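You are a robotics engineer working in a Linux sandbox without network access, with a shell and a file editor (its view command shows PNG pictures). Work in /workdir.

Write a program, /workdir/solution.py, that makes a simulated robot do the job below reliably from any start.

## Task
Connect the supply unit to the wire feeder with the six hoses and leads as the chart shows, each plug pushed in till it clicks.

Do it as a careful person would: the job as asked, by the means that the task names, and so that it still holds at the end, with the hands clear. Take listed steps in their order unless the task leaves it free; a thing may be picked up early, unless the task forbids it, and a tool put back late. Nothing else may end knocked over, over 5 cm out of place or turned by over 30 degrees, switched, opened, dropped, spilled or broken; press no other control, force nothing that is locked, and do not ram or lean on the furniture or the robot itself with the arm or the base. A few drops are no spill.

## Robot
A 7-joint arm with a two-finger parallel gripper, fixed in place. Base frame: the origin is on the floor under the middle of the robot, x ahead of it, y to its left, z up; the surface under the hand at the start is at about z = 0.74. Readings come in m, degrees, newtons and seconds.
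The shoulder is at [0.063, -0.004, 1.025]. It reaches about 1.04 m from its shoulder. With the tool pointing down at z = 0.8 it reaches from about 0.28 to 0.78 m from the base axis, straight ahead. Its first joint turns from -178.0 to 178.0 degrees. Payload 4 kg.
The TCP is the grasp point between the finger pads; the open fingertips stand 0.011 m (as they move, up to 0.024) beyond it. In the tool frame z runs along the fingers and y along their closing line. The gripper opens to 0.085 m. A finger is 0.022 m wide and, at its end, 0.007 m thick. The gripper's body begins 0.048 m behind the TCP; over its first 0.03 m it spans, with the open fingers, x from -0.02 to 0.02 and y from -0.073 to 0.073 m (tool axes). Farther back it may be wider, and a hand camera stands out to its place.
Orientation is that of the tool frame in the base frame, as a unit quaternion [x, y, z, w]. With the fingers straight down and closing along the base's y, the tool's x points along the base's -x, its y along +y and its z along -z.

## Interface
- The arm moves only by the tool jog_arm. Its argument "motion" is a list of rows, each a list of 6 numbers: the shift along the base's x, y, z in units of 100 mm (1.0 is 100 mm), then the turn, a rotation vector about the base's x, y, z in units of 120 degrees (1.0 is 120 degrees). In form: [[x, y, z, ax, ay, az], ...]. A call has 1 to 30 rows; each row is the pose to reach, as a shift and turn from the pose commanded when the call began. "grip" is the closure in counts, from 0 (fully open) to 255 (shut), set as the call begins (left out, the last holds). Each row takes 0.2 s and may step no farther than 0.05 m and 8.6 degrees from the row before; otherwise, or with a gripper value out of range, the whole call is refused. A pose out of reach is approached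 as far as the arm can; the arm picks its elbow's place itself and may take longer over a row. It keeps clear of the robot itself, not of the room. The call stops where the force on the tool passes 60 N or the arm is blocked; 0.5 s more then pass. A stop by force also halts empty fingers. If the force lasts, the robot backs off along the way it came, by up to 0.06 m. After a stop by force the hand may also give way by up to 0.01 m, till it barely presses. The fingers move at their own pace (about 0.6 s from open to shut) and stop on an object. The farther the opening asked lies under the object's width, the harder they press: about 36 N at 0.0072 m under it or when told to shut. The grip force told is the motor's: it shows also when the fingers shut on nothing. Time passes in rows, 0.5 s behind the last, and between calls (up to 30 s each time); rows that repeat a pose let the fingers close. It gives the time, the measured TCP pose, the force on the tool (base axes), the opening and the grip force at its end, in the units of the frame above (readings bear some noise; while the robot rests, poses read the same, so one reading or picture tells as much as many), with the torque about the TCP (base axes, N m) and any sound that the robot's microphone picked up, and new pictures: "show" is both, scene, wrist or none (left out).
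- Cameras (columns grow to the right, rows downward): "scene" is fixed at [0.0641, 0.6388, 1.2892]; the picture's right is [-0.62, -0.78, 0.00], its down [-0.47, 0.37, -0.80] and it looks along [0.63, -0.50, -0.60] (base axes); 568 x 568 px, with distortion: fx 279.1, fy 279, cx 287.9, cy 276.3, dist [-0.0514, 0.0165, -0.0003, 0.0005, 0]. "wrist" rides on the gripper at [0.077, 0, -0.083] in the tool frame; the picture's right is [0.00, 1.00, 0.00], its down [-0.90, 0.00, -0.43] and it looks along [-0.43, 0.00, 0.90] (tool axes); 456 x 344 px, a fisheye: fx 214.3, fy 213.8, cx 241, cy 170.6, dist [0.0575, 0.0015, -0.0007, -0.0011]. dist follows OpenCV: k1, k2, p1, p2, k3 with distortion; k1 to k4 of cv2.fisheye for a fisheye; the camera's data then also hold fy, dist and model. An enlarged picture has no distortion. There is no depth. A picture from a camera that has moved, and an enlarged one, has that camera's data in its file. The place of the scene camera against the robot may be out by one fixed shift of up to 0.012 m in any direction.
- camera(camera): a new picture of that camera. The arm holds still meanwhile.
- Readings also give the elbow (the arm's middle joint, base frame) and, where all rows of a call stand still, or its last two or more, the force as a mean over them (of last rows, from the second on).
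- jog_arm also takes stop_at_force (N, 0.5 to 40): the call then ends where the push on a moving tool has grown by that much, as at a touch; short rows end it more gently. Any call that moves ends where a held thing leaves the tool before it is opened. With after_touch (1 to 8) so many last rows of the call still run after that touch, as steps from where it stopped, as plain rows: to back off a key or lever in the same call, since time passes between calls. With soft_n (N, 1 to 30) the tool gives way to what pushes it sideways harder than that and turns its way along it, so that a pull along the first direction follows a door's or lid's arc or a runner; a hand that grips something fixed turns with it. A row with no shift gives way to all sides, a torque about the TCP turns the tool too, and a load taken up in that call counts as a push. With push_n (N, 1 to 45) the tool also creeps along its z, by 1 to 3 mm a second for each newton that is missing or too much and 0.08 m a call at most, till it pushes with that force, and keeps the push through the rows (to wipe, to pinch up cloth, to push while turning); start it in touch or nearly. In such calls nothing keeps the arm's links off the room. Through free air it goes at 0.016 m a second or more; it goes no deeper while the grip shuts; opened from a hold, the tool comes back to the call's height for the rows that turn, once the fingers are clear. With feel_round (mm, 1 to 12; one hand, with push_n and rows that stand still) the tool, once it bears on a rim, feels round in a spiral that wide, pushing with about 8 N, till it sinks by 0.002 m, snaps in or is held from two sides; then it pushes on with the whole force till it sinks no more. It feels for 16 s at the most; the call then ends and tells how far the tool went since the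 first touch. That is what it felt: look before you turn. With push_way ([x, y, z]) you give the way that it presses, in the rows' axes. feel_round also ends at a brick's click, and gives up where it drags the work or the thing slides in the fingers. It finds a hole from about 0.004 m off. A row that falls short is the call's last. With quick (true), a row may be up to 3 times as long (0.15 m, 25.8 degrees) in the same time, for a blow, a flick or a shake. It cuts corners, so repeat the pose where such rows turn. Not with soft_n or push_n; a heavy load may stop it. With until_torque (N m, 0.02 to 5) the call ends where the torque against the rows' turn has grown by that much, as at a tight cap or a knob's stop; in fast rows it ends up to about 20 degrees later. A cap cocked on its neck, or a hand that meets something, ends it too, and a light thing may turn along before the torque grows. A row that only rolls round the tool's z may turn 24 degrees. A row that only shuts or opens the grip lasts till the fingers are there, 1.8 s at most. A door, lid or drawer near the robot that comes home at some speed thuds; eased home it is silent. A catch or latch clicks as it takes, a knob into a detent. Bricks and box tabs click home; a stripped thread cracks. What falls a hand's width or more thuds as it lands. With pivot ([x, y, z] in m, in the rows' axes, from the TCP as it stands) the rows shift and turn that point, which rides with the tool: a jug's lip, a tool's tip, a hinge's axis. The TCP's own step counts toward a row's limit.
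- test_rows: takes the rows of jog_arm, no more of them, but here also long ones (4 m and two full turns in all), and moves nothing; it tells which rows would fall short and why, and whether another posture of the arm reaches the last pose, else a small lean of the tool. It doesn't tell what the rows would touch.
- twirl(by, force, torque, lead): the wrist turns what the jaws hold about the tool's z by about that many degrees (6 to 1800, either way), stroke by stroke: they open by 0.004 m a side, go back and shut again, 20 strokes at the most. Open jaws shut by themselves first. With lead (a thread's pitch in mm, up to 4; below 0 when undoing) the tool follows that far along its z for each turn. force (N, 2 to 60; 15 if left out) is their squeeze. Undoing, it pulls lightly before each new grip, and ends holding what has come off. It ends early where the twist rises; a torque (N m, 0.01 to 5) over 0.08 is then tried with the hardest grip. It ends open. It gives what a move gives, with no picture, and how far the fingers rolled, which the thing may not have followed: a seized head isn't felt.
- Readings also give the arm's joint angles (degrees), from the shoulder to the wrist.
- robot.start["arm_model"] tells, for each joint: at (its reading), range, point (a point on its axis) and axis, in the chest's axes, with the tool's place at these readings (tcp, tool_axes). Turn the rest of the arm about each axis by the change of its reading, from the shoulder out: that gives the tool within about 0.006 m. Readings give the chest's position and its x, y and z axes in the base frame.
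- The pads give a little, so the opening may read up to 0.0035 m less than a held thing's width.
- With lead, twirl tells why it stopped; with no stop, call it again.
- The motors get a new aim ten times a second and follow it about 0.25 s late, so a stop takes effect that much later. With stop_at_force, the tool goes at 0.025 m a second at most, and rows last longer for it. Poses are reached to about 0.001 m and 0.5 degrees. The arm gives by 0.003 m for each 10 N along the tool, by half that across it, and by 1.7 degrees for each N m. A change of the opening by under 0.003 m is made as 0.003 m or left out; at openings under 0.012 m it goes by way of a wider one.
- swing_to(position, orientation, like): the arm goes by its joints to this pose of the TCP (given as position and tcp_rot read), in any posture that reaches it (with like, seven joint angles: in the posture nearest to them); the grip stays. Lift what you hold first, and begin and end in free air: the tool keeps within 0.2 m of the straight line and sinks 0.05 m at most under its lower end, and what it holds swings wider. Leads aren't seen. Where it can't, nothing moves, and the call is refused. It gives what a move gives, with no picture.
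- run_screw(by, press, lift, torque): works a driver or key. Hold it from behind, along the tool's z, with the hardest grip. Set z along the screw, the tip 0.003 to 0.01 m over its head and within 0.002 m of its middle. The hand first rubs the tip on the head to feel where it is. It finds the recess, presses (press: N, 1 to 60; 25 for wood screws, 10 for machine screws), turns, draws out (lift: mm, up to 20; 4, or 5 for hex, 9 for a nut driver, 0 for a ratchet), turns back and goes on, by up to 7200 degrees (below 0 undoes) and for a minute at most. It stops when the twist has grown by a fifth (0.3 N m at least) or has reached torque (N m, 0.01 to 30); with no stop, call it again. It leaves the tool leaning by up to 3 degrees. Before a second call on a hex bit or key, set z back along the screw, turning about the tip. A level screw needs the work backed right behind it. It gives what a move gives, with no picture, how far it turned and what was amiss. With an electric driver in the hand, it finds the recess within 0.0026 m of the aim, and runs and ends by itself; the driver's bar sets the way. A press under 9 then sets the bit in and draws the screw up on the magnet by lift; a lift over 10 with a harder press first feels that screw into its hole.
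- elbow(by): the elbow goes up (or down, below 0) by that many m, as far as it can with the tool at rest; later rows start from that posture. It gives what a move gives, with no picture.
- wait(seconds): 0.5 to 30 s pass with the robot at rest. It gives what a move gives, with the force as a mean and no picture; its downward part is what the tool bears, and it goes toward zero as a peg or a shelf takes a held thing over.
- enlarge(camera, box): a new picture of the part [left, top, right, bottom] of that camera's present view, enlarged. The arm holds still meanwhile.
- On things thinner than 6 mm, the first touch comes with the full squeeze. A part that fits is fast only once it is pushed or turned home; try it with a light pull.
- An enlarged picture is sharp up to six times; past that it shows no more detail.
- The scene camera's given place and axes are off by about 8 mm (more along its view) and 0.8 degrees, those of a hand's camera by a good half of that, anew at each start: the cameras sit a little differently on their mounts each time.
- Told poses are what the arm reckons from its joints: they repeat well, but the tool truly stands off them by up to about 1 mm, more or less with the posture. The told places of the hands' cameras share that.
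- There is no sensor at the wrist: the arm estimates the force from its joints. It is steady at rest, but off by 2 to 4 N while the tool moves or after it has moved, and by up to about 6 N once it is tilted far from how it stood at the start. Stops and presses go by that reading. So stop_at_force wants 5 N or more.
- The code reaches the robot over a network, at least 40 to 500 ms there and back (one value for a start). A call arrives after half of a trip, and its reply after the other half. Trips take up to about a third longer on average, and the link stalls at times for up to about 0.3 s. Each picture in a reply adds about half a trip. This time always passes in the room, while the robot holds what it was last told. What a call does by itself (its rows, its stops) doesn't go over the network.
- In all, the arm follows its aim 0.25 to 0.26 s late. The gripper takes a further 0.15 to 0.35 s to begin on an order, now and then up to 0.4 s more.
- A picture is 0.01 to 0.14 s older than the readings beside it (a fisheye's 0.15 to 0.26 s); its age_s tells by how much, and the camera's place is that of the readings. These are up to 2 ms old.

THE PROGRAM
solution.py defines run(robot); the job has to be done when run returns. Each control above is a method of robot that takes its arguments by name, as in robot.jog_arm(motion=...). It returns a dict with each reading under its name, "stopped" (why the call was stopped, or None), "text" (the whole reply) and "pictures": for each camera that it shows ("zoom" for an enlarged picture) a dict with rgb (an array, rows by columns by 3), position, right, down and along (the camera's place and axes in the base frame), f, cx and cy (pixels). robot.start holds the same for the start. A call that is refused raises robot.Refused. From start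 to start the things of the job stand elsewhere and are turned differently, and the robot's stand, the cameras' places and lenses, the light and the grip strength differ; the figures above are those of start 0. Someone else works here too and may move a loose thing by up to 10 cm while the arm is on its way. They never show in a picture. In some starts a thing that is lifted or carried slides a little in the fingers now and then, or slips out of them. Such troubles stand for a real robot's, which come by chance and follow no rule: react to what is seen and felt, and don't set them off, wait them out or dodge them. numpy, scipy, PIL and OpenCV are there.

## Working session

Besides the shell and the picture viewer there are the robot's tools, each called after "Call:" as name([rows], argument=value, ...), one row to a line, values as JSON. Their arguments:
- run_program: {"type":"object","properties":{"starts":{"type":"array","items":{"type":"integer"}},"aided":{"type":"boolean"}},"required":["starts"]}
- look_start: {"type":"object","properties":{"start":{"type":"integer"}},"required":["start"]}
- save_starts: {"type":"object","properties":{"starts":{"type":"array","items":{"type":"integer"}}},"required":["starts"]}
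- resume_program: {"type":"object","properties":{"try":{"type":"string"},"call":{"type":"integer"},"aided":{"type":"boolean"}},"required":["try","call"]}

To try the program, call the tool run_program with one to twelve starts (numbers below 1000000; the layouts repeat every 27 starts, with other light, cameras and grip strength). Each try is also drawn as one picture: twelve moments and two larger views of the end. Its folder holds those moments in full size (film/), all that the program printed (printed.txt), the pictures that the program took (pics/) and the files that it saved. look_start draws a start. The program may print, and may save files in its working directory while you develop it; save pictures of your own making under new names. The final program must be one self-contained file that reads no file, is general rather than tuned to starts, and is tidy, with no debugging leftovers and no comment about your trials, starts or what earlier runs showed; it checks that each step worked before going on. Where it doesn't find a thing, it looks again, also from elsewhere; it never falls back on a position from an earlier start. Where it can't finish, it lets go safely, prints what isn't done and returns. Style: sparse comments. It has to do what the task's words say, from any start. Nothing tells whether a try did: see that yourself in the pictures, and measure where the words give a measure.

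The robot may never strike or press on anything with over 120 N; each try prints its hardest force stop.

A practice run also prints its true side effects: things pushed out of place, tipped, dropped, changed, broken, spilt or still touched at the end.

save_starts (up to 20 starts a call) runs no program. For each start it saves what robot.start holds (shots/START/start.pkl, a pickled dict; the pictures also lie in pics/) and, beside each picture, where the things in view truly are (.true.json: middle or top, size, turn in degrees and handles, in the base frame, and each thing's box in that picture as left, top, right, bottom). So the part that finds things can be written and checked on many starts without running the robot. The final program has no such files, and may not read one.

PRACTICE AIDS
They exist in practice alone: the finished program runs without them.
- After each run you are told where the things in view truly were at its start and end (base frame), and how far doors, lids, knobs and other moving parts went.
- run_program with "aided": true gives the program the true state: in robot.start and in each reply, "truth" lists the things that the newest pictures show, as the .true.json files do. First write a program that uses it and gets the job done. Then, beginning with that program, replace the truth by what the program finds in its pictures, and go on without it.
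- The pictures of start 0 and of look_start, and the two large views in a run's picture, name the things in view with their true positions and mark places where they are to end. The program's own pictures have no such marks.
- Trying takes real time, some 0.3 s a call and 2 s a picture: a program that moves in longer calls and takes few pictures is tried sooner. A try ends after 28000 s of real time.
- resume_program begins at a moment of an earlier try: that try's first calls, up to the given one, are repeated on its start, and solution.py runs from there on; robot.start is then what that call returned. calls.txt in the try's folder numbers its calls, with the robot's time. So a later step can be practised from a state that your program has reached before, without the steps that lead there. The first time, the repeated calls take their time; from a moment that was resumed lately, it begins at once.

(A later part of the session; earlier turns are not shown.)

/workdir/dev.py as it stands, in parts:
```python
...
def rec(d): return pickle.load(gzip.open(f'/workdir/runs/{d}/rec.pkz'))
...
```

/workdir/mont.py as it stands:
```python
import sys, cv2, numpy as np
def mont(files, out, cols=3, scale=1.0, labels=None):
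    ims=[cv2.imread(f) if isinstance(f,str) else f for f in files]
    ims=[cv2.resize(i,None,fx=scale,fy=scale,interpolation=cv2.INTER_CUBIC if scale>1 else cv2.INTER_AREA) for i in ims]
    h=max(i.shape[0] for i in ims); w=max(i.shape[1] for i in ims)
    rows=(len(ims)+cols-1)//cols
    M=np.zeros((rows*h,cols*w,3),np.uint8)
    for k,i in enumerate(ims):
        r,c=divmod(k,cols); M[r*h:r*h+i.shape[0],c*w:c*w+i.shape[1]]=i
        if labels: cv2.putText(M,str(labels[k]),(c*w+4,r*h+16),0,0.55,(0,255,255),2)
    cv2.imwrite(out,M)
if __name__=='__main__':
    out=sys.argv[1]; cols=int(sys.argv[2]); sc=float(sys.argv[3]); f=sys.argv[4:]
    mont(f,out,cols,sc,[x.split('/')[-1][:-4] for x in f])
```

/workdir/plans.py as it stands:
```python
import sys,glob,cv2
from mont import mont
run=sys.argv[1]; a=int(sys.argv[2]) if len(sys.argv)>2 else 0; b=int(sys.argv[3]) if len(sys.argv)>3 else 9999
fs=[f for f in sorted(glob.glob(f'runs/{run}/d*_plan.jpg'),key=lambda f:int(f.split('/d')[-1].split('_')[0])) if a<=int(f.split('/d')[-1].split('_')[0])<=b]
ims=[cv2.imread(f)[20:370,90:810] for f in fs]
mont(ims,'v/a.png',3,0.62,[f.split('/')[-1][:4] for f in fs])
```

View /workdir/v/a.png

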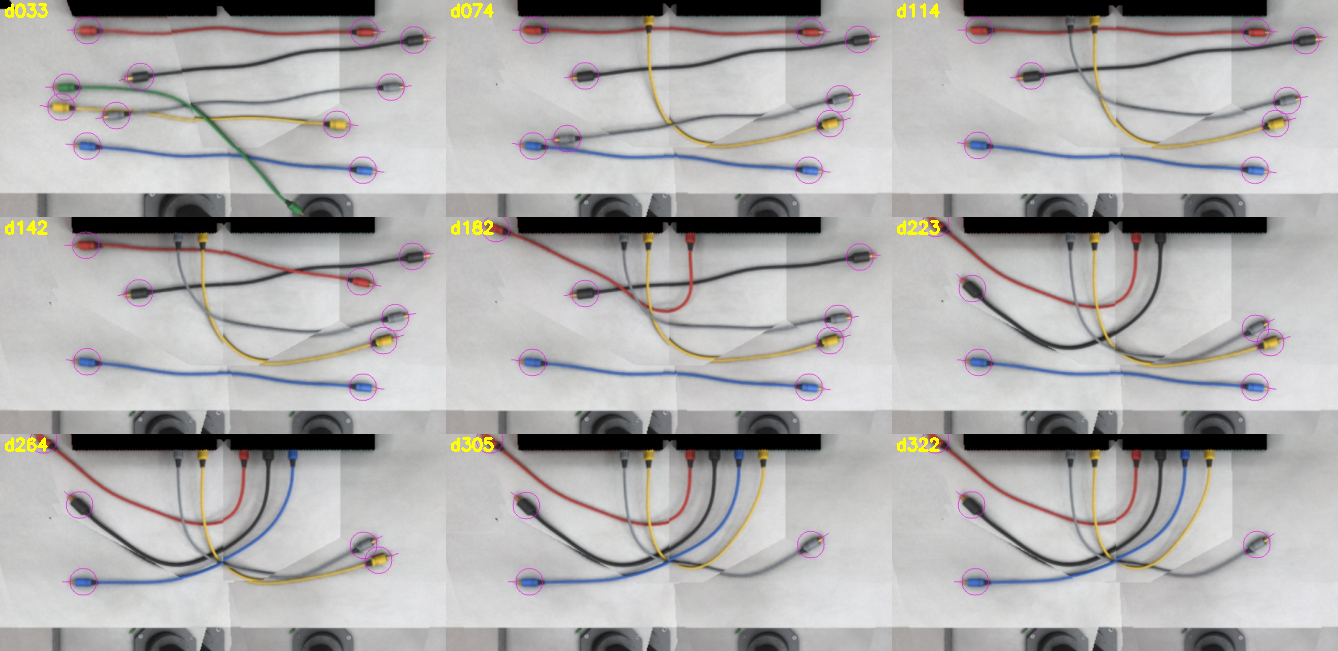

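```bash
cd /workdir && grep -n -E "===|---|TROUBLE|snap|thud" runs/014_start16/log.txt | head -70 | cut -c1-200; python3 plans.py 014_start16 0 700
```

```text
3:27 === connect the red plug in socket 1 of the wire feeder
23:48   ! jog_arm None ['heard: snap']
25:56 === connect the yellow plug in socket 6 of the supply unit
45:77   ! jog_arm None ['heard: snap']
47:85 === connect the grey plug in socket 5 of the supply unit
66:105   ! jog_arm None ['heard: snap']
68:113 --- free the green plug in socket 5 of the wire feeder [-0.222 0.0146 0.009]
76:128 --- free the black plug in socket 2 of the wire feeder [-0.271 0.157 0.0107]
86:144 === connect the black plug in socket 2 of the wire feeder
106:165   ! jog_arm None ['heard: snap']
109:173 === connect the green plug in socket 4 of the supply unit
128:193   ! jog_arm None ['heard: snap']
137:213 --- free the blue plug in socket 2 of the supply unit False
147:234 === connect the blue plug in socket 3 of the wire feeder
155:240 TROUBLE the fingers met something beside the blue plug
157:246 === connect the red plug in socket 3 of the supply unit
176:266   ! jog_arm None ['heard: snap']
179:274 === connect the blue plug in socket 2 of the supply unit
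321:383 TROUBLE the blue plug in socket 2 of the supply unit did not click
325:399 === connect the blue plug in socket 3 of the wire feeder
333:405 TROUBLE the fingers met something beside the blue plug
335:411 === connect the blue plug in socket 2 of the supply unit
466:515 TROUBLE the blue plug in socket 2 of the supply unit did not click
470:531 --- free the blue plug in socket 3 of the wire feeder [-0.242 0.295 0.009]
480:548 === connect the blue plug in socket 3 of the wire feeder
488:554 TROUBLE the fingers met something beside the blue plug
490:560 === connect the blue plug in socket 3 of the wire feeder
498:566 TROUBLE the fingers met something beside the blue plug
500:572 --- free the blue plug in socket 3 of the wire feeder [-0.248 0.251 0.009]
510:589 === connect the blue plug in socket 3 of the wire feeder
518:595 TROUBLE the fingers met something beside the blue plug
520:601 === connect the blue plug in socket 3 of the wire feeder
528:607 TROUBLE the fingers met something beside the blue plug
530:613 --- free the blue plug in socket 3 of the wire feeder [-0.272 0.216 0.009]
540:630 === connect the blue plug in socket 3 of the wire feeder
559:650   ! jog_arm None ['heard: snap']
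562:658 === connect the yellow plug in socket 4 of the wire feeder
581:678   ! jog_arm None ['heard: snap']
584:686 === connect the green plug in socket 5 of the wire feeder
596:698 TROUBLE the green plug sits badly in the fingers
600:707 === connect the green plug in socket 5 of the wire feeder
609:713 TROUBLE the fingers met something beside the green plug
611:719 --- free the blue plug in socket 2 of the supply unit [0.327 0.151 0.009]
621:727 TROUBLE the blue lead slipped out of the fingers
625:740 === connect the blue plug in socket 2 of the supply unit
757:841 TROUBLE the blue plug in socket 2 of the supply unit did not click
761:857 --- free the green plug in socket 5 of the wire feeder [-0.339 0.116 0.009]
772:874 === connect the green plug in socket 5 of the wire feeder
781:880 TROUBLE the fingers met something beside the green plug
783:886 === connect the green plug in socket 5 of the wire feeder
792:893 TROUBLE the fingers met something beside the green plug
794:899 --- free the green plug in socket 5 of the wire feeder [-0.325 0.154 0.009]
805:916 === connect the green plug in socket 5 of the wire feeder
827:937   ! jog_arm None ['heard: snap']
830:945 === connect the grey plug in socket 6 of the wire feeder
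838:951 TROUBLE the fingers met something beside the grey plug
840:957 === connect the grey plug in socket 6 of the wire feeder
848:963 TROUBLE the fingers met something beside the grey plug
850:969 --- free the grey plug in socket 6 of the wire feeder [-0.384 0.199 0.009]
860:986 === connect the grey plug in socket 6 of the wire feeder
878:1005   ! jog_arm None ['heard: snap']
881:1013 === connect the blue plug in socket 2 of the supply unit
998:1106 TROUBLE the blue plug in socket 2 of the supply unit did not click
1002:1122 --- free the blue plug in socket 2 of the supply unit [0.316 0.121 0.009]
1014:1144 === connect the blue plug in socket 2 of the supply unit
1020:1150 TROUBLE the fingers met something beside the blue plug
1024:1162 === connect the blue plug in socket 2 of the supply unit
1148:1262 TROUBLE the blue plug in socket 2 of the supply unit did not click
1152:1278 --- free the blue plug in socket 2 of the supply unit [0.291 0.14 0.009]
1165:1291   ! jog_arm None ['out of reach, approached as far as the arm can: row 3 (row 3: joint 6, 7 at its end (1 is at the shoulder); short by 0.011 m and 1.0 degrees)', 'heard: thud']
```

View /workdir/v/a.png

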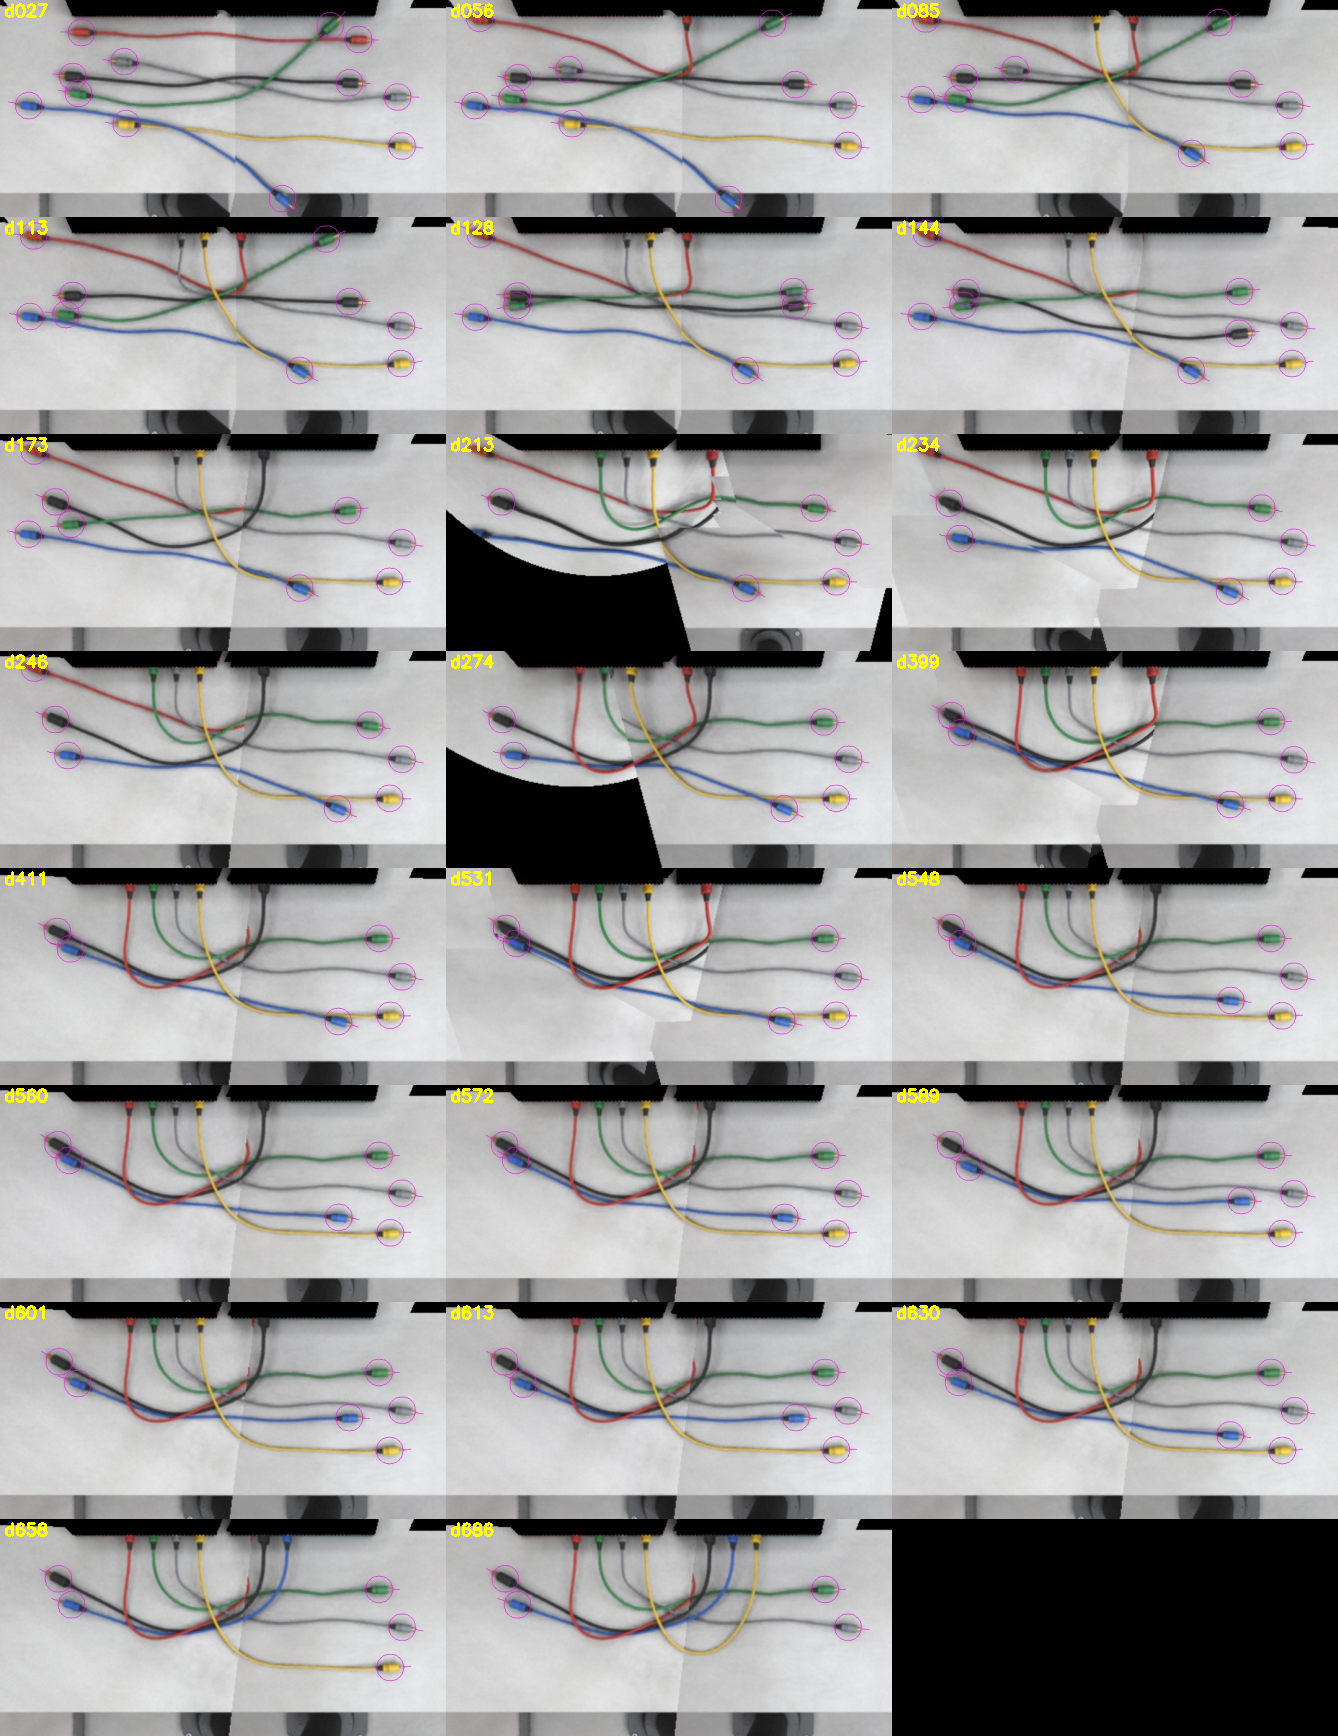

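```bash
cd /workdir && sed -n 109,215p runs/014_start16/log.txt | cut -c1-260
```

```text
173 === connect the green plug in socket 4 of the supply unit
175 top green 0.9737 [0.327 0.161 0.0087] 94.87 1.042
176 hover [0.259 0.312 0.646]
177 near green 0.9485 [0.326 0.161 0.0091] 94.97 0.3624
177 grasp [95 5.4 0] 0.03892 True 0.0055 [0.32 0.16 0.0267]
179 down [0.0003 -0.0001 0.0005] [0 -0.4 0.6]
180 shut 0.0177 [0.1 -0.5 0.7]
182 hand green 1.138 [0.148 0.0933 0.0438] 0.5906 6.211
182   in hand [-0.0066 0.0005 0.0217] [-1 0.0069 -0.0186] tip moved [-2.3 0.737 0.97]
184 hand green 1.001 [0.146 0.0506 0.0427] 0.1141 0.5267
184   in hand [-0.0071 -0 0.0225] [-1 0.0045 -0.0272] tip moved [-0.561 -0.62 0.535]
184 hole [0.306 0.0001 0.486]
186   push -0.2005 [-0.124 -0.448 -0.104]
187   push 1.501 [-0.0256 -4.2 -0.079]
188   push 3.801 [-0.0706 -5.3 -0.379]
189   push 2.7 [-0.0033 -8.3 0.0458]
190   push 6.8 [-0.148 -9.4 -0.129]
191   push 10.4 [0.0515 -10.2 -0.279]
192   push 13.7 [-0.0691 -11.1 -0.454]
193   ! jog_arm None ['heard: snap']
193   push 10.6 [0.104 -15.1 -0.379]
196   ! jog_arm None ['out of reach, approached as far as the arm can: row 3 (row 3: joint 7 at its end (1 is at the shoulder); short by 0.008 m and 0.0 degrees)']
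197   ! jog_arm None ['out of reach, approached as far as the arm can: row 1 (row 1: joint 7 at its end (1 is at the shoulder); short by 0.026 m and 0.0 degrees)']
200   ! jog_arm None ['out of reach, approached as far as the arm can: row 1 (row 1: joint 7 at its end (1 is at the shoulder); short by 0.022 m and 0.0 degrees)']
202   ! jog_arm None ['out of reach, approached as far as the arm can: row 1 (row 1: joint 7 at its end (1 is at the shoulder); short by 0.017 m and 0.0 degrees)']
204   ! jog_arm None ['out of reach, approached as far as the arm can: row 1 (row 1: joint 7 at its end (1 is at the shoulder); short by 0.034 m and 1.0 degrees)']
206   ! jog_arm None ['out of reach, approached as far as the arm can: row 1 (row 1: joint 7 at its end (1 is at the shoulder); short by 0.023 m and 1.0 degrees)']
208   ! jog_arm None ['out of reach, approached as far as the arm can: row 1 (row 1: joint 7 at its end (1 is at the shoulder); short by 0.012 m and 1.0 degrees)']
213 --- free the blue plug in socket 2 of the supply unit False
213 ways [(4.7, 'blue', 0, 'cable')]
216 hover [-0.226 0.61 -0.236]
216 grasp [84 -0 0] 2.023 False 0.0034 [0.374 0.189 0.0242]
218 down [-0.0001 -0.0006 -0.0004] [1.4 0.1 1]
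219 shut 0.0048 [1.1 0.1 1.1]
219 free place [0.4 0.156 0.009] -2.11 2.84 tail 0.1184
224   ! jog_arm None ['out of reach, approached as far as the arm can: row 13 (row 13: joint 6, 7 at its end (1 is at the shoulder); short by 0.015 m and 6.0 degrees)']
231   ! jog_arm None ['out of reach, approached as far as the arm can: row 1 (row 1: joint 6, 7 at its end (1 is at the shoulder); short by 0.033 m and 1.0 degrees)']
233   ! jog_arm None ['out of reach, approached as far as the arm can: row 5 (row 5: joint 6, 7 at its end (1 is at the shoulder); short by 0.034 m and 0.0 degrees)']
234 === connect the blue plug in socket 3 of the wire feeder
236 top blue 1.019 [-0.247 0.305 0.0087] -113 0.7275
237   ! jog_arm None ['out of reach, approached as far as the arm can: row 1 (row 1: joint 6, 7 at its end (1 is at the shoulder); short by 0.01 m and 1.0 degrees)']
237 hover [0 0 0]
238 near blue 1.041 [-0.247 0.305 0.007] -113.1 0.5396
238 grasp [-113 5.5 0] 1.545 True 0.002814 [-0.242 0.303 0.0289]
239   ! jog_arm None ['out of reach, approached as far as the arm can: row 1 (row 1: joint 6, 7 at its end (1 is at the shoulder); short by 0.032 m and 2.0 degrees)']
240   ! jog_arm None ['out of reach, approached as far as the arm can: row 5 (row 5: joint 6, 7 at its end (1 is at the shoulder); short by 0.005 m and 0.0 degrees)']
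240 TROUBLE the fingers met something beside the blue plug
245   ! jog_arm None ['out of reach, approached as far as the arm can: row 9 (row 9: joint 6, 7 at its end (1 is at the shoulder); short by 0.029 m and 0.0 degrees)']
246 === connect the red plug in socket 3 of the supply unit
248 top red 1.032 [0.405 0.0025 0.0087] 70.46 0.3581
249 hover [-0.434 0.22 0.74]
250 near red 1.044 [0.404 0.0031 0.0085] 70.43 -0.3878
250 grasp [70.5 15.6 -6] 1.845 True 0.003283 [0.396 0.0081 0.0277]
252 down [-0.0003 0.0002 0.0004] [0.9 -1.8 0.5]
253 shut 0.0177 [0.4 -1.7 0.1]
255 hand red 1.043 [0.194 0.0964 0.0493] 0.09996 2.088
255   in hand [-0.0033 0.0001 0.02] [-0.967 0.006 0.256] tip moved [-0.0371 0.323 -1.3]
257 hand red 1.068 [0.194 0.0507 0.0437] -0.1636 -0.1851
257   in hand [-0.0035 0.0002 0.0204] [-0.965 0.0053 0.263] tip moved [-0.126 0.0489 0.569]
257 hole [0.675 0.0003 0.435]
259   push -0.09953 [0.248 0.78 -0.316]
260   push 5.102 [0.0996 -1.2 -0.284]
261   push 4.201 [-0.0021 -4.1 0.694]
262   push 3.001 [-0.0043 -7.3 0.483]
263   push 7.202 [-0.104 -8 0.394]
264   push 10.1 [-0.104 -8.9 0.437]
265   push 14.3 [0.122 -9.6 0.581]
266   ! jog_arm None ['heard: snap']
266   push 10.9 [-0.0285 -14 0.459]
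270   ! jog_arm None ['out of reach, approached as far as the arm can: row 4 (row 4: joint 7 at its end (1 is at the shoulder); short by 0.038 m and 4.0 degrees)']
274 === connect the blue plug in socket 2 of the supply unit
276 top blue 1.014 [0.333 0.191 0.0087] 81.35 1.072
277 hover [-0.257 -0.456 0.251]
278 near blue 1.007 [0.333 0.191 0.0088] 81.37 0.4008
278 grasp [81.4 5.4 -0] 0.03621 True 0.0055 [0.327 0.192 0.0263]
280 down [0.0003 -0.0003 -0.0004] [0.6 0.1 0.5]
281 shut 0.0177 [1.2 -0.5 0.5]
282   ! jog_arm None ['out of reach, approached as far as the arm can: row 16 (row 16: joint 7 at its end (1 is at the shoulder); short by 0.004 m and 3.0 degrees)']
283 hand blue 1.119 [0.242 0.112 0.0724] 3.639 0.9557
283   in hand [-0.0052 0.0003 0.0198] [-0.997 0.0042 0.0731] tip moved [-1.8 0.442 0.913]
284   ! jog_arm None ['out of reach, approached as far as the arm can: row 1 (row 1: joint 7 at its end (1 is at the shoulder); short by 0.015 m and 1.0 degrees)']
285 hand blue 1.073 [0.243 0.11 0.0713] 3.63 1.369
285   in hand [-0.0052 0.0002 0.0203] [-0.998 0.0019 0.066] tip moved [0.0049 -0.174 0.247]
285 hole None
286   ! jog_arm None ['out of reach, approached as far as the arm can: row 2 (row 2: joint 7 at its end (1 is at the shoulder); short by 0.006 m and 1.0 degrees)']
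287   push -0.09897 [5.3 72.5 27.4]
288   ! jog_arm None ['out of reach, approached as far as the arm can: row 2 (row 2: joint 7 at its end (1 is at the shoulder); short by 0.003 m and 0.0 degrees)']
288   push -0.0004679 [7.6 72.8 26.5]
289   push -0.5 [7.1 69.9 25.8]
290   push 0.6013 [6.8 67.7 26.8]
291   ! jog_arm None ['out of reach, approached as far as the arm can: row 2 (row 2: joint 7 at its end (1 is at the shoulder); short by 0.003 m and 1.0 degrees)']
291   push -0.9995 [8.6 67.8 25.8]
292   push -0.1001 [8.4 66 26]
293   push -0.6989 [7.9 63.6 25.9]
294   ! jog_arm None ['out of reach, approached as far as the arm can: row 2 (row 2: joint 7 at its end (1 is at the shoulder); short by 0.003 m and 1.0 degrees)']
294   push 0.001217 [10.4 64 25.6]
295   push -0.8978 [10.7 61.9 25.5]
296   push -0.09944 [9.4 58.8 25.3]
297   push -0.2995 [11.4 57.6 25]
298   ! jog_arm None ['out of reach, approached as far as the arm can: row 1 (row 1: joint 7 at its end (1 is at the shoulder); short by 0.004 m and 1.0 degrees)']
298   push -0.3001 [12.1 58.4 24.8]
299   push -0.2994 [11.7 55.4 24.7]
300   push 0.001029 [11.3 53.2 25]
301   ! jog_arm None ['out of reach, approached as far as the arm can: row 2 (row 2: joint 7 at its end (1 is at the shoulder); short by 0.003 m and 0.0 degrees)']
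301   push 0.6008 [13.2 53.4 25]
302   ! jog_arm None ['out of reach, approached as far as the arm can: row 2 (row 2: joint 7 at its end (1 is at the shoulder); short by 0.005 m and 1.0 degrees)']
303   ! jog_arm None ['out of reach, approached as far as the arm can: row 1 (row 1: joint 7 at its end (1 is at the shoulder); short by 0.018 m and 3.0 degrees)']
```

```bash
cd /workdir && cat > joints.py <<'E'
from dev import *
import sys
st,log=rec(sys.argv[1]); a,b=int(sys.argv[2]),int(sys.argv[3])
for i in range(a-1,min(b,len(log))):
    n,k,o=log[i]
    if n in('enlarge','camera'): continue
    print(i+1,n,len(k.get('motion',[])),np.round(o['position'],3),np.round(o['joint angles']).astype(int),np.round(o['elbow'],2),np.round(o['contact_force'],1),o['stopped'] or '', [l[:150] for l in o['text'].splitlines() if 'reach' in l])
E
python3 joints.py 014_start16 1 300 | cut -c1-300 | awk 'NR<8 || (NR%6==0 && NR<125) || NR>=125' | head -130
```

```text
1 swing_to 0 [0.415 0.07  1.105] [ -22   10  -40   87 -174  -85  -19] [ 0.12 -0.03  1.44] [ 0.5 -0.5  0.3]  []
2 jog_arm 8 [0.548 0.302 0.943] [  27   30  -25  101 -121  -42  -89] [0.25 0.09 1.39] [ 0.1 -0.1  0.2]  []
4 jog_arm 9 [ 0.545 -0.044  0.942] [ -39   19  -39  122 -136  -13  -36] [ 0.16 -0.09  1.42] [-0.2 -1.1 -1.2]  []
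6 jog_arm 8 [ 0.551 -0.048  0.884] [ -47   45  -61  100 -138  -51    9] [ 0.25 -0.22  1.33] [0.8 0.3 1. ]  []
8 jog_arm 8 [ 0.584 -0.02   0.86 ] [ -24   51  -44   78 -146  -71  -23] [ 0.35 -0.14  1.29] [-0.9  0.1  1.4]  []
10 jog_arm 9 [0.548 0.067 0.889] [  -8   35  -31   96 -149  -53  -81] [ 0.29 -0.04  1.37] [ 0.  -1.5  0.3]  []
12 jog_arm 15 [0.547 0.232 0.888] [  -7   47  -56   88 -137  -59  -13] [ 0.36 -0.04  1.31] [ 0.1 -0.8 -1.1]  []
22 jog_arm 8 [0.628 0.15  1.18 ] [ -14   16  -50   83 -139  -54  -45] [ 0.17 -0.03  1.43] [-0.4  0.3 -0.9]  []
33 jog_arm 9 [ 0.589 -0.133  0.769] [ -37   49  -32  104 -128  -24 -120] [ 0.31 -0.19  1.31] [ 1.5 -0.9  0. ]  []
41 jog_arm 3 [0.61  0.095 0.806] [ -18   63  -59   78 -126  -70  -45] [ 0.41 -0.12  1.22] [-0.8  0.2 -0.5]  []
47 jog_arm 2 [0.618 0.095 0.807] [ -17   64  -59   75 -126  -72  -44] [ 0.42 -0.12  1.22] [-15.7  -1.9   4.1]  []
53 jog_arm 1 [ 0.483 -0.111  1.11 ] [ -49   38  -76   67 -144 -106  -16] [ 0.22 -0.2   1.36] [-0.2  0.5  1.4]  []
63 jog_arm 1 [0.411 0.355 0.77 ] [   7   66  -68   98 -111  -62  -11] [0.44 0.04 1.2 ] [ 2.1 -0.2  5.2]  []
71 jog_arm 2 [0.613 0.206 0.807] [  -4   61  -54   76 -126  -65  -56] [ 0.42 -0.03  1.23] [-2.6 -1.6  1.6]  []
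77 jog_arm 2 [0.624 0.206 0.807] [  -3   62  -54   73 -127  -67  -54] [ 0.43 -0.03  1.23] [-11.   -3.5   4.6]  []
84 jog_arm 12 [ 0.483 -0.11   1.109] [ -49   38  -75   67 -145 -106  -16] [ 0.22 -0.2   1.36] [ 0.2 -0.9  0.3]  []
93 jog_arm 21 [0.547 0.251 0.812] [  -1   58  -57   88 -122  -62  -70] [ 0.41 -0.02  1.25] [ 0.6  0.5 -0.1]  []
101 jog_arm 2 [0.616 0.252 0.809] [   1   63  -56   72 -123  -68  -60] [ 0.43 -0.    1.22] [-6.3 -0.3  1. ]  []
107 jog_arm 1 [0.623 0.252 0.81 ] [   1   64  -56   71 -123  -68  -60] [0.43 0.   1.22] [ 0.4 -0.3  1.3]  []
116 jog_arm 8 [0.584 0.027 0.803] [ -26   58  -55   87 -128  -63  -76] [ 0.38 -0.16  1.25] [1.1 0.  0.7]  []
122 jog_arm 1 [0.421 0.021 0.769] [ -27   44  -44  122 -125  -36 -125] [ 0.32 -0.14  1.33] [-0.3 -0.8  3.3]  []
131 jog_arm 9 [ 0.458 -0.121  0.804] [ -36   32   -9  136 -137   17  -98] [ 0.24 -0.13  1.38] [ 0.1  0.2 -0.3]  []
138 jog_arm 1 [ 0.417 -0.111  0.774] [ -45   38  -10  139 -125   22  -86] [ 0.24 -0.19  1.36] [0.4 0.3 0.2]  []
147 jog_arm 6 [ 0.428 -0.109  0.806] [  34   89  111  121  -78  102 -175] [0.42 0.22 1.03] [ 1.5 -0.8  0.1]  []
156 jog_arm 6 [0.603 0.049 0.802] [  42   82   96   85  -82   97 -135] [0.38 0.27 1.08] [ 0.6 -0.4  0.5]  []
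162 jog_arm 2 [0.618 0.049 0.803] [  40   82   96   81  -82   97 -138] [0.39 0.26 1.08] [-7.  -0.7  0.9]  []
167 jog_arm 1 [0.624 0.049 0.803] [  40   81   95   80  -82   97 -138] [0.39 0.26 1.08] [ 0.8 -0.4  0. ]  []
168 jog_arm 3 [0.624 0.05  0.863] [  39   75   96   77  -76   99 -140] [0.38 0.25 1.13] [ 0.4 -0.1 -0.2]  []
169 jog_arm 10 [ 0.483 -0.11   1.11 ] [  27   38   85   70  -34  107 -132] [0.3  0.11 1.35] [ 0.1 -1.1 -1. ]  []
170 jog_arm 1 [ 0.483 -0.11   1.11 ] [  27   38   85   70  -34  107 -132] [0.3  0.11 1.35] [-0.3 -0.8  0.3]  []
172 jog_arm 12 [0.482 0.262 1.108] [  62   47   91   59  -55  118 -175] [0.22 0.27 1.3 ] [ 0.3 -0.4  0. ]  ['out of reach, approached as far as the arm can: row 9 (row 9: joint 6, 7 at its end (1 is at the shoulder); short by 0.032 m and 0.0 degrees)']
174 jog_arm 17 [0.478 0.532 0.875] [  69   69   70   40  -62   94 -115] [0.21 0.36 1.17] [ 0.3 -0.4  0.9]  []
176 jog_arm 6 [0.485 0.467 0.805] [ 72  68  67  69 -67  78 -95] [0.19 0.37 1.18] [0.1 0.4 0.9]  []
178 jog_arm 1 [0.485 0.467 0.797] [ 73  69  68  68 -68  79 -95] [0.19 0.37 1.17] [ 0.7 -0.6  0.2]  []
179 jog_arm 9 [0.485 0.47  0.766] [ 72  71  66  68 -69  76 -94] [0.19 0.38 1.15] [ 0.  -0.4  0.6]  []
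180 jog_arm 1 [0.485 0.47  0.766] [ 72  71  66  68 -69  76 -94] [0.19 0.38 1.15] [ 0.1 -0.5  0.7]  []
181 jog_arm 21 [0.543 0.297 0.805] [  69   71   82   86  -72   78 -165] [0.21 0.37 1.16] [ 1.4 -0.6  0.4]  []
183 jog_arm 5 [0.588 0.296 0.806] [  58   73   79   68  -70   87 -172] [0.28 0.34 1.14] [ 0.2 -0.2 -0.3]  []
185 jog_arm 6 [0.604 0.298 0.806] [  55   74   78   64  -70   88 -174] [0.3  0.33 1.14] [ 0.2 -0.7 -0.4]  []
186 jog_arm 3 [0.608 0.297 0.806] [  55   74   78   62  -70   89 -174] [0.3  0.32 1.14] [ 0.4 -0.2  0.5]  []
187 jog_arm 3 [0.612 0.297 0.807] [  54   74   78   61  -70   89 -175] [0.31 0.32 1.14] [-1.3 -1.3  0.4]  []
188 jog_arm 2 [0.613 0.297 0.806] [  54   74   78   61  -70   89 -175] [0.31 0.32 1.14] [-3.6 -1.9  0. ]  []
189 jog_arm 2 [0.616 0.297 0.807] [  53   75   80   60  -72   90 -175] [0.31 0.32 1.13] [-2.5 -0.5  0. ]  []
190 jog_arm 2 [0.617 0.297 0.807] [  53   76   81   59  -73   92 -175] [0.31 0.32 1.12] [-6.6 -0.7  0.9]  []
191 jog_arm 2 [0.618 0.297 0.807] [  53   77   83   59  -75   93 -175] [0.32 0.32 1.12] [-10.2  -2.7   2. ]  []
192 jog_arm 2 [0.619 0.297 0.807] [  53   78   85   58  -77   95 -176] [0.32 0.32 1.11] [-13.5  -4.    2. ]  []
193 jog_arm 2 [0.623 0.297 0.807] [  53   80   89   57  -80   97 -175] [0.32 0.32 1.1 ] [-10.4  -2.9   1.2]  []
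194 jog_arm 1 [0.623 0.297 0.806] [  53   79   89   58  -80   96 -175] [0.32 0.32 1.1 ] [-1.1  0.7 -0.4]  []
195 jog_arm 1 [0.623 0.297 0.806] [  53   79   89   58  -80   96 -175] [0.32 0.32 1.1 ] [-0.3  0.7  0.6]  []
196 jog_arm 4 [0.623 0.299 0.844] [  53   79   97   56  -85  103 -176] [0.32 0.32 1.1 ] [1.  0.5 0.9]  ['out of reach, approached as far as the arm can: row 3 (row 3: joint 7 at its end (1 is at the shoulder); short by 0.008 m and 0.0 degrees)']
197 jog_arm 9 [0.622 0.299 0.855] [  52   78   97   55  -84  104 -175] [0.32 0.32 1.1 ] [-0.1 -1.1  0.7]  ['out of reach, approached as far as the arm can: row 1 (row 1: joint 7 at its end (1 is at the shoulder); short by 0.026 m and 0.0 degrees)']
198 jog_arm 1 [0.622 0.299 0.856] [  52   78   97   55  -84  104 -175] [0.32 0.32 1.1 ] [ 0.1 -0.9  0.6]  []
200 jog_arm 14 [0.621 0.3   0.866] [  52   78   98   55  -85  105 -175] [0.32 0.32 1.11] [-0.3 -1.1  0.1]  ['out of reach, approached as far as the arm can: row 1 (row 1: joint 7 at its end (1 is at the shoulder); short by 0.022 m and 0.0 degrees)']
202 jog_arm 5 [0.62  0.301 0.876] [  52   77   98   54  -84  106 -176] [0.32 0.32 1.11] [ 0.4 -0.7  0.3]  ['out of reach, approached as far as the arm can: row 1 (row 1: joint 7 at its end (1 is at the shoulder); short by 0.017 m and 0.0 degrees)']
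204 jog_arm 7 [0.618 0.302 0.886] [  52   76   98   53  -83  106 -175] [0.32 0.32 1.12] [ 1.2 -0.7  0.7]  ['out of reach, approached as far as the arm can: row 1 (row 1: joint 7 at its end (1 is at the shoulder); short by 0.034 m and 1.0 degrees)']
206 jog_arm 8 [0.617 0.303 0.898] [  52   75   98   52  -83  107 -175] [0.32 0.31 1.13] [0.5 0.1 0.1]  ['out of reach, approached as far as the arm can: row 1 (row 1: joint 7 at its end (1 is at the shoulder); short by 0.023 m and 1.0 degrees)']
208 jog_arm 9 [0.615 0.303 0.908] [  52   74   98   52  -82  108 -175] [0.32 0.31 1.14] [ 1.4 -0.3  0.5]  ['out of reach, approached as far as the arm can: row 1 (row 1: joint 7 at its end (1 is at the shoulder); short by 0.012 m and 1.0 degrees)']
210 jog_arm 13 [ 0.583 -0.22   0.959] [   6   61   83   60  -57  102 -125] [0.43 0.03 1.22] [ 0.  -0.1  0.7]  []
212 jog_arm 7 [ 0.383 -0.09   0.959] [  42   50  103  110  -43   89 -108] [0.31 0.21 1.29] [ 1.1 -0.8  0.6]  []
214 jog_arm 18 [0.451 0.566 0.87 ] [  75   73   82   40  -70   95 -131] [0.18 0.39 1.14] [ 1.2 -0.4 -0.3]  []
216 jog_arm 5 [0.456 0.524 0.802] [  76   76   80   54  -73   90 -120] [0.17 0.4  1.12] [ 0.7 -0.6  1.3]  []
217 jog_arm 1 [0.456 0.523 0.794] [  76   77   80   54  -73   89 -119] [0.17 0.4  1.11] [-0.3  0.2  0.9]  []
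218 jog_arm 9 [0.456 0.524 0.765] [  76   80   79   55  -75   87 -119] [0.17 0.4  1.1 ] [1.4 0.1 1. ]  []
219 jog_arm 1 [0.457 0.524 0.765] [  76   80   79   55  -75   87 -119] [0.17 0.4  1.1 ] [1.1 0.1 1.1]  []
220 jog_arm 9 [0.447 0.439 0.799] [  81   74   82   76  -72   86 -105] [0.14 0.4  1.14] [ 0.3 -0.4  0. ]  []
221 jog_arm 10 [0.448 0.439 0.767] [  81   77   80   77  -75   84 -104] [0.14 0.4  1.12] [ 1.3 -0.9  0.7]  []
222 jog_arm 1 [0.448 0.439 0.767] [  81   77   80   77  -75   84 -104] [0.14 0.4  1.12] [ 1.2 -0.9  1. ]  []
223 jog_arm 4 [0.448 0.439 0.827] [  81   72   83   74  -70   88 -106] [0.14 0.39 1.15] [ 1.1 -0.8  0.5]  []
224 jog_arm 16 [0.474 0.396 1.063] [  65   56   90   46  -67  117 -175] [0.22 0.31 1.25] [0.7 0.6 1.2]  ['out of reach, approached as far as the arm can: row 13 (row 13: joint 6, 7 at its end (1 is at the shoulder); short by 0.015 m and 6.0 degrees)']
225 jog_arm 1 [0.474 0.396 1.063] [  65   56   90   46  -67  117 -175] [0.22 0.32 1.26] [0.4 0.5 1. ]  []
227 jog_arm 13 [ 0.483 -0.11   1.11 ] [  27   39   87   70  -36  108 -131] [0.31 0.11 1.35] [1.  0.1 1.2]  []
229 jog_arm 11 [0.583 0.28  0.96 ] [  51   70  100   52  -79  116 -175] [0.32 0.3  1.17] [ 1.2 -0.7  0.5]  []
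231 jog_arm 6 [0.58 0.29 0.96] [  52   71  104   53  -83  118 -176] [0.32 0.31 1.16] [ 0.2 -1.2  0.7]  ['out of reach, approached as far as the arm can: row 1 (row 1: joint 6, 7 at its end (1 is at the shoulder); short by 0.033 m and 1.0 degrees)']
233 jog_arm 6 [0.411 0.372 0.958] [  79   71  109   77  -74  117 -175] [0.15 0.39 1.16] [-0.2 -0.5  0.5]  ['out of reach, approached as far as the arm can: row 5 (row 5: joint 6, 7 at its end (1 is at the shoulder); short by 0.034 m and 0.0 degrees)']
235 jog_arm 20 [ 0.318 -0.147  0.875] [  18   80  124  129  -60  109 -175] [0.46 0.12 1.09] [0.2 0.3 0.7]  []
237 jog_arm 6 [ 0.328 -0.123  0.873] [  20   88  132  130  -59  118 -175] [0.46 0.13 1.03] [ 0.7 -0.7  0.9]  ['out of reach, approached as far as the arm can: row 1 (row 1: joint 6, 7 at its end (1 is at the shoulder); short by 0.01 m and 1.0 degrees)']
239 jog_arm 2 [ 0.328 -0.12   0.863] [  21   90  131  131  -60  117 -175] [0.46 0.14 1.02] [ 1.9 -0.7  1.5]  ['out of reach, approached as far as the arm can: row 1 (row 1: joint 6, 7 at its end (1 is at the shoulder); short by 0.032 m and 2.0 degrees)']
240 jog_arm 22 [ 0.328 -0.116  0.848] [  22   92  130  132  -62  117 -176] [0.46 0.14 1.01] [ 0.8 -1.5  1. ]  ['out of reach, approached as far as the arm can: row 5 (row 5: joint 6, 7 at its end (1 is at the shoulder); short by 0.005 m and 0.0 degrees)']
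241 jog_arm 3 [ 0.328 -0.115  0.909] [  22   83  135  127  -54  117 -176] [0.45 0.14 1.07] [0.5 0.1 0.9]  []
242 jog_arm 18 [ 0.484 -0.11   1.11 ] [  27   38   86   70  -35  107 -131] [0.3  0.11 1.35] [ 0.6 -0.3 -0.5]  []
243 jog_arm 1 [ 0.484 -0.11   1.11 ] [  27   38   86   70  -35  107 -131] [0.3  0.11 1.35] [ 0.9 -0.5 -0.4]  []
245 jog_arm 12 [0.484 0.264 1.108] [  61   47   91   59  -55  118 -176] [0.22 0.27 1.31] [0.5 0.3 1.1]  ['out of reach, approached as far as the arm can: row 9 (row 9: joint 6, 7 at its end (1 is at the shoulder); short by 0.029 m and 0.0 degrees)']
247 jog_arm 12 [0.616 0.556 0.92 ] [  62   69   76   40  -75   78 -133] [0.25 0.34 1.17] [ 0.1  0.3 -0.4]  []
249 jog_arm 6 [0.635 0.537 0.803] [  52   79   70   29  -79   79 -133] [0.32 0.32 1.1 ] [ 0.4  0.6 -0.4]  []
251 jog_arm 1 [0.631 0.54  0.796] [  58   78   72   38  -77   74 -130] [0.28 0.35 1.1 ] [ 0.   0.3 -0.2]  []
252 jog_arm 9 [0.637 0.547 0.768] [  57   81   71   34  -77   72 -132] [0.3  0.34 1.09] [ 0.9 -1.8  0.5]  []
253 jog_arm 1 [0.637 0.546 0.767] [  57   81   71   34  -77   72 -132] [0.3  0.34 1.09] [ 0.4 -1.7  0.1]  []
254 jog_arm 19 [0.54  0.344 0.808] [  80   72   84   92  -76   67 -170] [0.14 0.39 1.15] [ 1.1 -1.   0. ]  []
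256 jog_arm 5 [0.586 0.343 0.803] [  72   74   82   82  -75   70 -172] [0.2  0.38 1.14] [ 0.9  1.1 -0.2]  []
258 jog_arm 6 [0.601 0.343 0.803] [  70   74   82   79  -75   70 -173] [0.21 0.38 1.13] [-0.2  0.   0.1]  []
259 jog_arm 3 [0.605 0.344 0.802] [  69   74   82   78  -75   70 -173] [0.21 0.38 1.13] [-0.1 -0.5  0.5]  []
260 jog_arm 3 [0.607 0.344 0.803] [  69   74   82   77  -74   71 -174] [0.22 0.38 1.13] [-5.3 -2.1  1.9]  []
261 jog_arm 2 [0.61  0.344 0.804] [  68   74   82   76  -74   71 -174] [0.22 0.38 1.13] [-4.4 -0.7  2.1]  []
262 jog_arm 2 [0.613 0.344 0.803] [  68   74   82   76  -74   71 -174] [0.22 0.37 1.13] [-3.2 -1.4  2.1]  []
263 jog_arm 2 [0.613 0.343 0.803] [  68   74   81   76  -74   71 -174] [0.22 0.37 1.13] [-7.4 -1.9  3.1]  []
264 jog_arm 2 [0.614 0.343 0.804] [  68   74   81   75  -74   71 -174] [0.22 0.37 1.13] [-10.3  -1.5   3.6]  []
265 jog_arm 2 [0.615 0.344 0.804] [  68   74   81   75  -74   71 -175] [0.23 0.37 1.13] [-14.5  -3.1   4.1]  []
266 jog_arm 2 [0.62  0.344 0.804] [  67   75   82   74  -75   72 -175] [0.23 0.37 1.13] [-11.1  -3.7   3.2]  []
267 jog_arm 1 [0.619 0.343 0.803] [  67   75   82   75  -75   72 -174] [0.23 0.37 1.13] [ 0.1 -0.8  0. ]  []
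268 jog_arm 1 [0.619 0.343 0.804] [  68   75   82   75  -75   71 -174] [0.22 0.37 1.13] [1.3 0.  1.1]  []
269 jog_arm 3 [0.603 0.344 0.861] [  70   70   86   76  -71   75 -175] [0.21 0.37 1.16] [-0.6 -0.7  0.3]  []
270 jog_arm 9 [0.582 0.35  0.95 ] [  65   80  120   68  -93  109 -175] [0.25 0.37 1.1 ] [0.7 0.  0.7]  ['out of reach, approached as far as the arm can: row 4 (row 4: joint 7 at its end (1 is at the shoulder); short by 0.038 m and 4.0 degrees)']
271 jog_arm 1 [0.582 0.35  0.95 ] [  65   79  119   68  -93  109 -175] [0.25 0.37 1.1 ] [ 1.9 -0.2  0.5]  []
273 jog_arm 13 [ 0.483 -0.11   1.111] [  27   38   86   70  -35  107 -132] [0.3  0.11 1.35] [ 0.2 -0.2  0.5]  []
275 jog_arm 19 [0.462 0.538 0.875] [  70   66   62   42  -54   90 -132] [0.2  0.36 1.19] [-0.4  0.1  0.7]  []
277 jog_arm 6 [0.452 0.473 0.804] [  76   63   60   75  -60   70 -111] [0.16 0.36 1.21] [ 0.   0.2 -0.4]  []
279 jog_arm 1 [0.453 0.475 0.797] [  76   64   60   74  -60   70 -111] [0.16 0.37 1.21] [ 0.  -1.   0.3]  []
280 jog_arm 9 [0.453 0.477 0.767] [  76   66   58   75  -62   67 -110] [0.16 0.37 1.19] [0.6 0.1 0.5]  []
281 jog_arm 1 [0.453 0.477 0.767] [  75   66   58   74  -62   67 -111] [0.17 0.37 1.19] [ 1.2 -0.5  0.5]  []
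282 jog_arm 19 [0.526 0.392 0.832] [  73   84  105   73  -89  101 -175] [0.19 0.4  1.06] [ 0.4 -0.7  0.4]  ['out of reach, approached as far as the arm can: row 16 (row 16: joint 7 at its end (1 is at the shoulder); short by 0.004 m and 3.0 degrees)']
284 jog_arm 6 [0.528 0.392 0.831] [  73   83  102   73  -86   98 -176] [0.19 0.4  1.07] [ 0.9 -0.4  0.4]  ['out of reach, approached as far as the arm can: row 1 (row 1: joint 7 at its end (1 is at the shoulder); short by 0.015 m and 1.0 degrees)']
286 jog_arm 19 [0.531 0.392 0.83 ] [  73   82  101   72  -86   98 -176] [0.2  0.4  1.07] [0.7 0.2 0. ]  ['out of reach, approached as far as the arm can: row 2 (row 2: joint 7 at its end (1 is at the shoulder); short by 0.006 m and 1.0 degrees)']
287 jog_arm 3 [0.535 0.392 0.83 ] [  72   83  102   72  -87   98 -175] [0.2  0.39 1.07] [ 0.8 -0.9  0.3]  []
288 jog_arm 3 [0.534 0.393 0.829] [  73   81   99   72  -85   96 -175] [0.2  0.39 1.08] [0.7 0.7 0.2]  ['out of reach, approached as far as the arm can: row 2 (row 2: joint 7 at its end (1 is at the shoulder); short by 0.003 m and 0.0 degrees)']
289 jog_arm 2 [0.537 0.393 0.828] [  72   83  102   72  -87   98 -175] [0.2  0.39 1.07] [ 1.2  0.2 -0.3]  []
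290 jog_arm 2 [0.539 0.393 0.829] [  72   83  102   71  -87   98 -175] [0.2  0.39 1.07] [ 0.1 -1.2  0.5]  []
291 jog_arm 2 [0.539 0.394 0.828] [  72   81   98   71  -85   96 -175] [0.2  0.39 1.08] [ 1.7 -0.3  0.8]  ['out of reach, approached as far as the arm can: row 2 (row 2: joint 7 at its end (1 is at the shoulder); short by 0.003 m and 1.0 degrees)']
292 jog_arm 2 [0.541 0.394 0.828] [  71   83  102   70  -88   98 -175] [0.21 0.39 1.07] [ 0.8  0.3 -0.1]  []
293 jog_arm 2 [0.544 0.393 0.828] [  71   83  102   70  -88   98 -175] [0.21 0.39 1.07] [ 1.4 -1.  -0.3]  []
294 jog_arm 2 [0.543 0.396 0.828] [  71   81   99   70  -85   96 -175] [0.21 0.39 1.08] [ 0.7 -1.1 -0.2]  ['out of reach, approached as far as the arm can: row 2 (row 2: joint 7 at its end (1 is at the shoulder); short by 0.003 m and 1.0 degrees)']
295 jog_arm 2 [0.545 0.396 0.828] [  71   83  101   69  -87   98 -175] [0.21 0.39 1.07] [ 1.6 -2.1  0.1]  []
296 jog_arm 2 [0.548 0.395 0.828] [  70   82   99   69  -86   96 -175] [0.21 0.39 1.08] [ 0.8 -0.4 -0.3]  []
297 jog_arm 2 [0.55  0.396 0.828] [  70   81   97   68  -84   95 -175] [0.21 0.39 1.09] [ 1.  -0.3  0. ]  []
298 jog_arm 2 [0.549 0.397 0.827] [  70   81   97   68  -84   95 -175] [0.21 0.39 1.09] [1.  0.3 0. ]  ['out of reach, approached as far as the arm can: row 1 (row 1: joint 7 at its end (1 is at the shoulder); short by 0.004 m and 1.0 degrees)']
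299 jog_arm 2 [0.552 0.396 0.827] [  70   83  101   68  -88   98 -175] [0.22 0.39 1.07] [ 1.  -0.4  0.2]  []
300 jog_arm 2 [0.554 0.396 0.828] [  70   81   98   68  -86   96 -175] [0.22 0.39 1.08] [ 0.7 -0.9  0.3]  []
```

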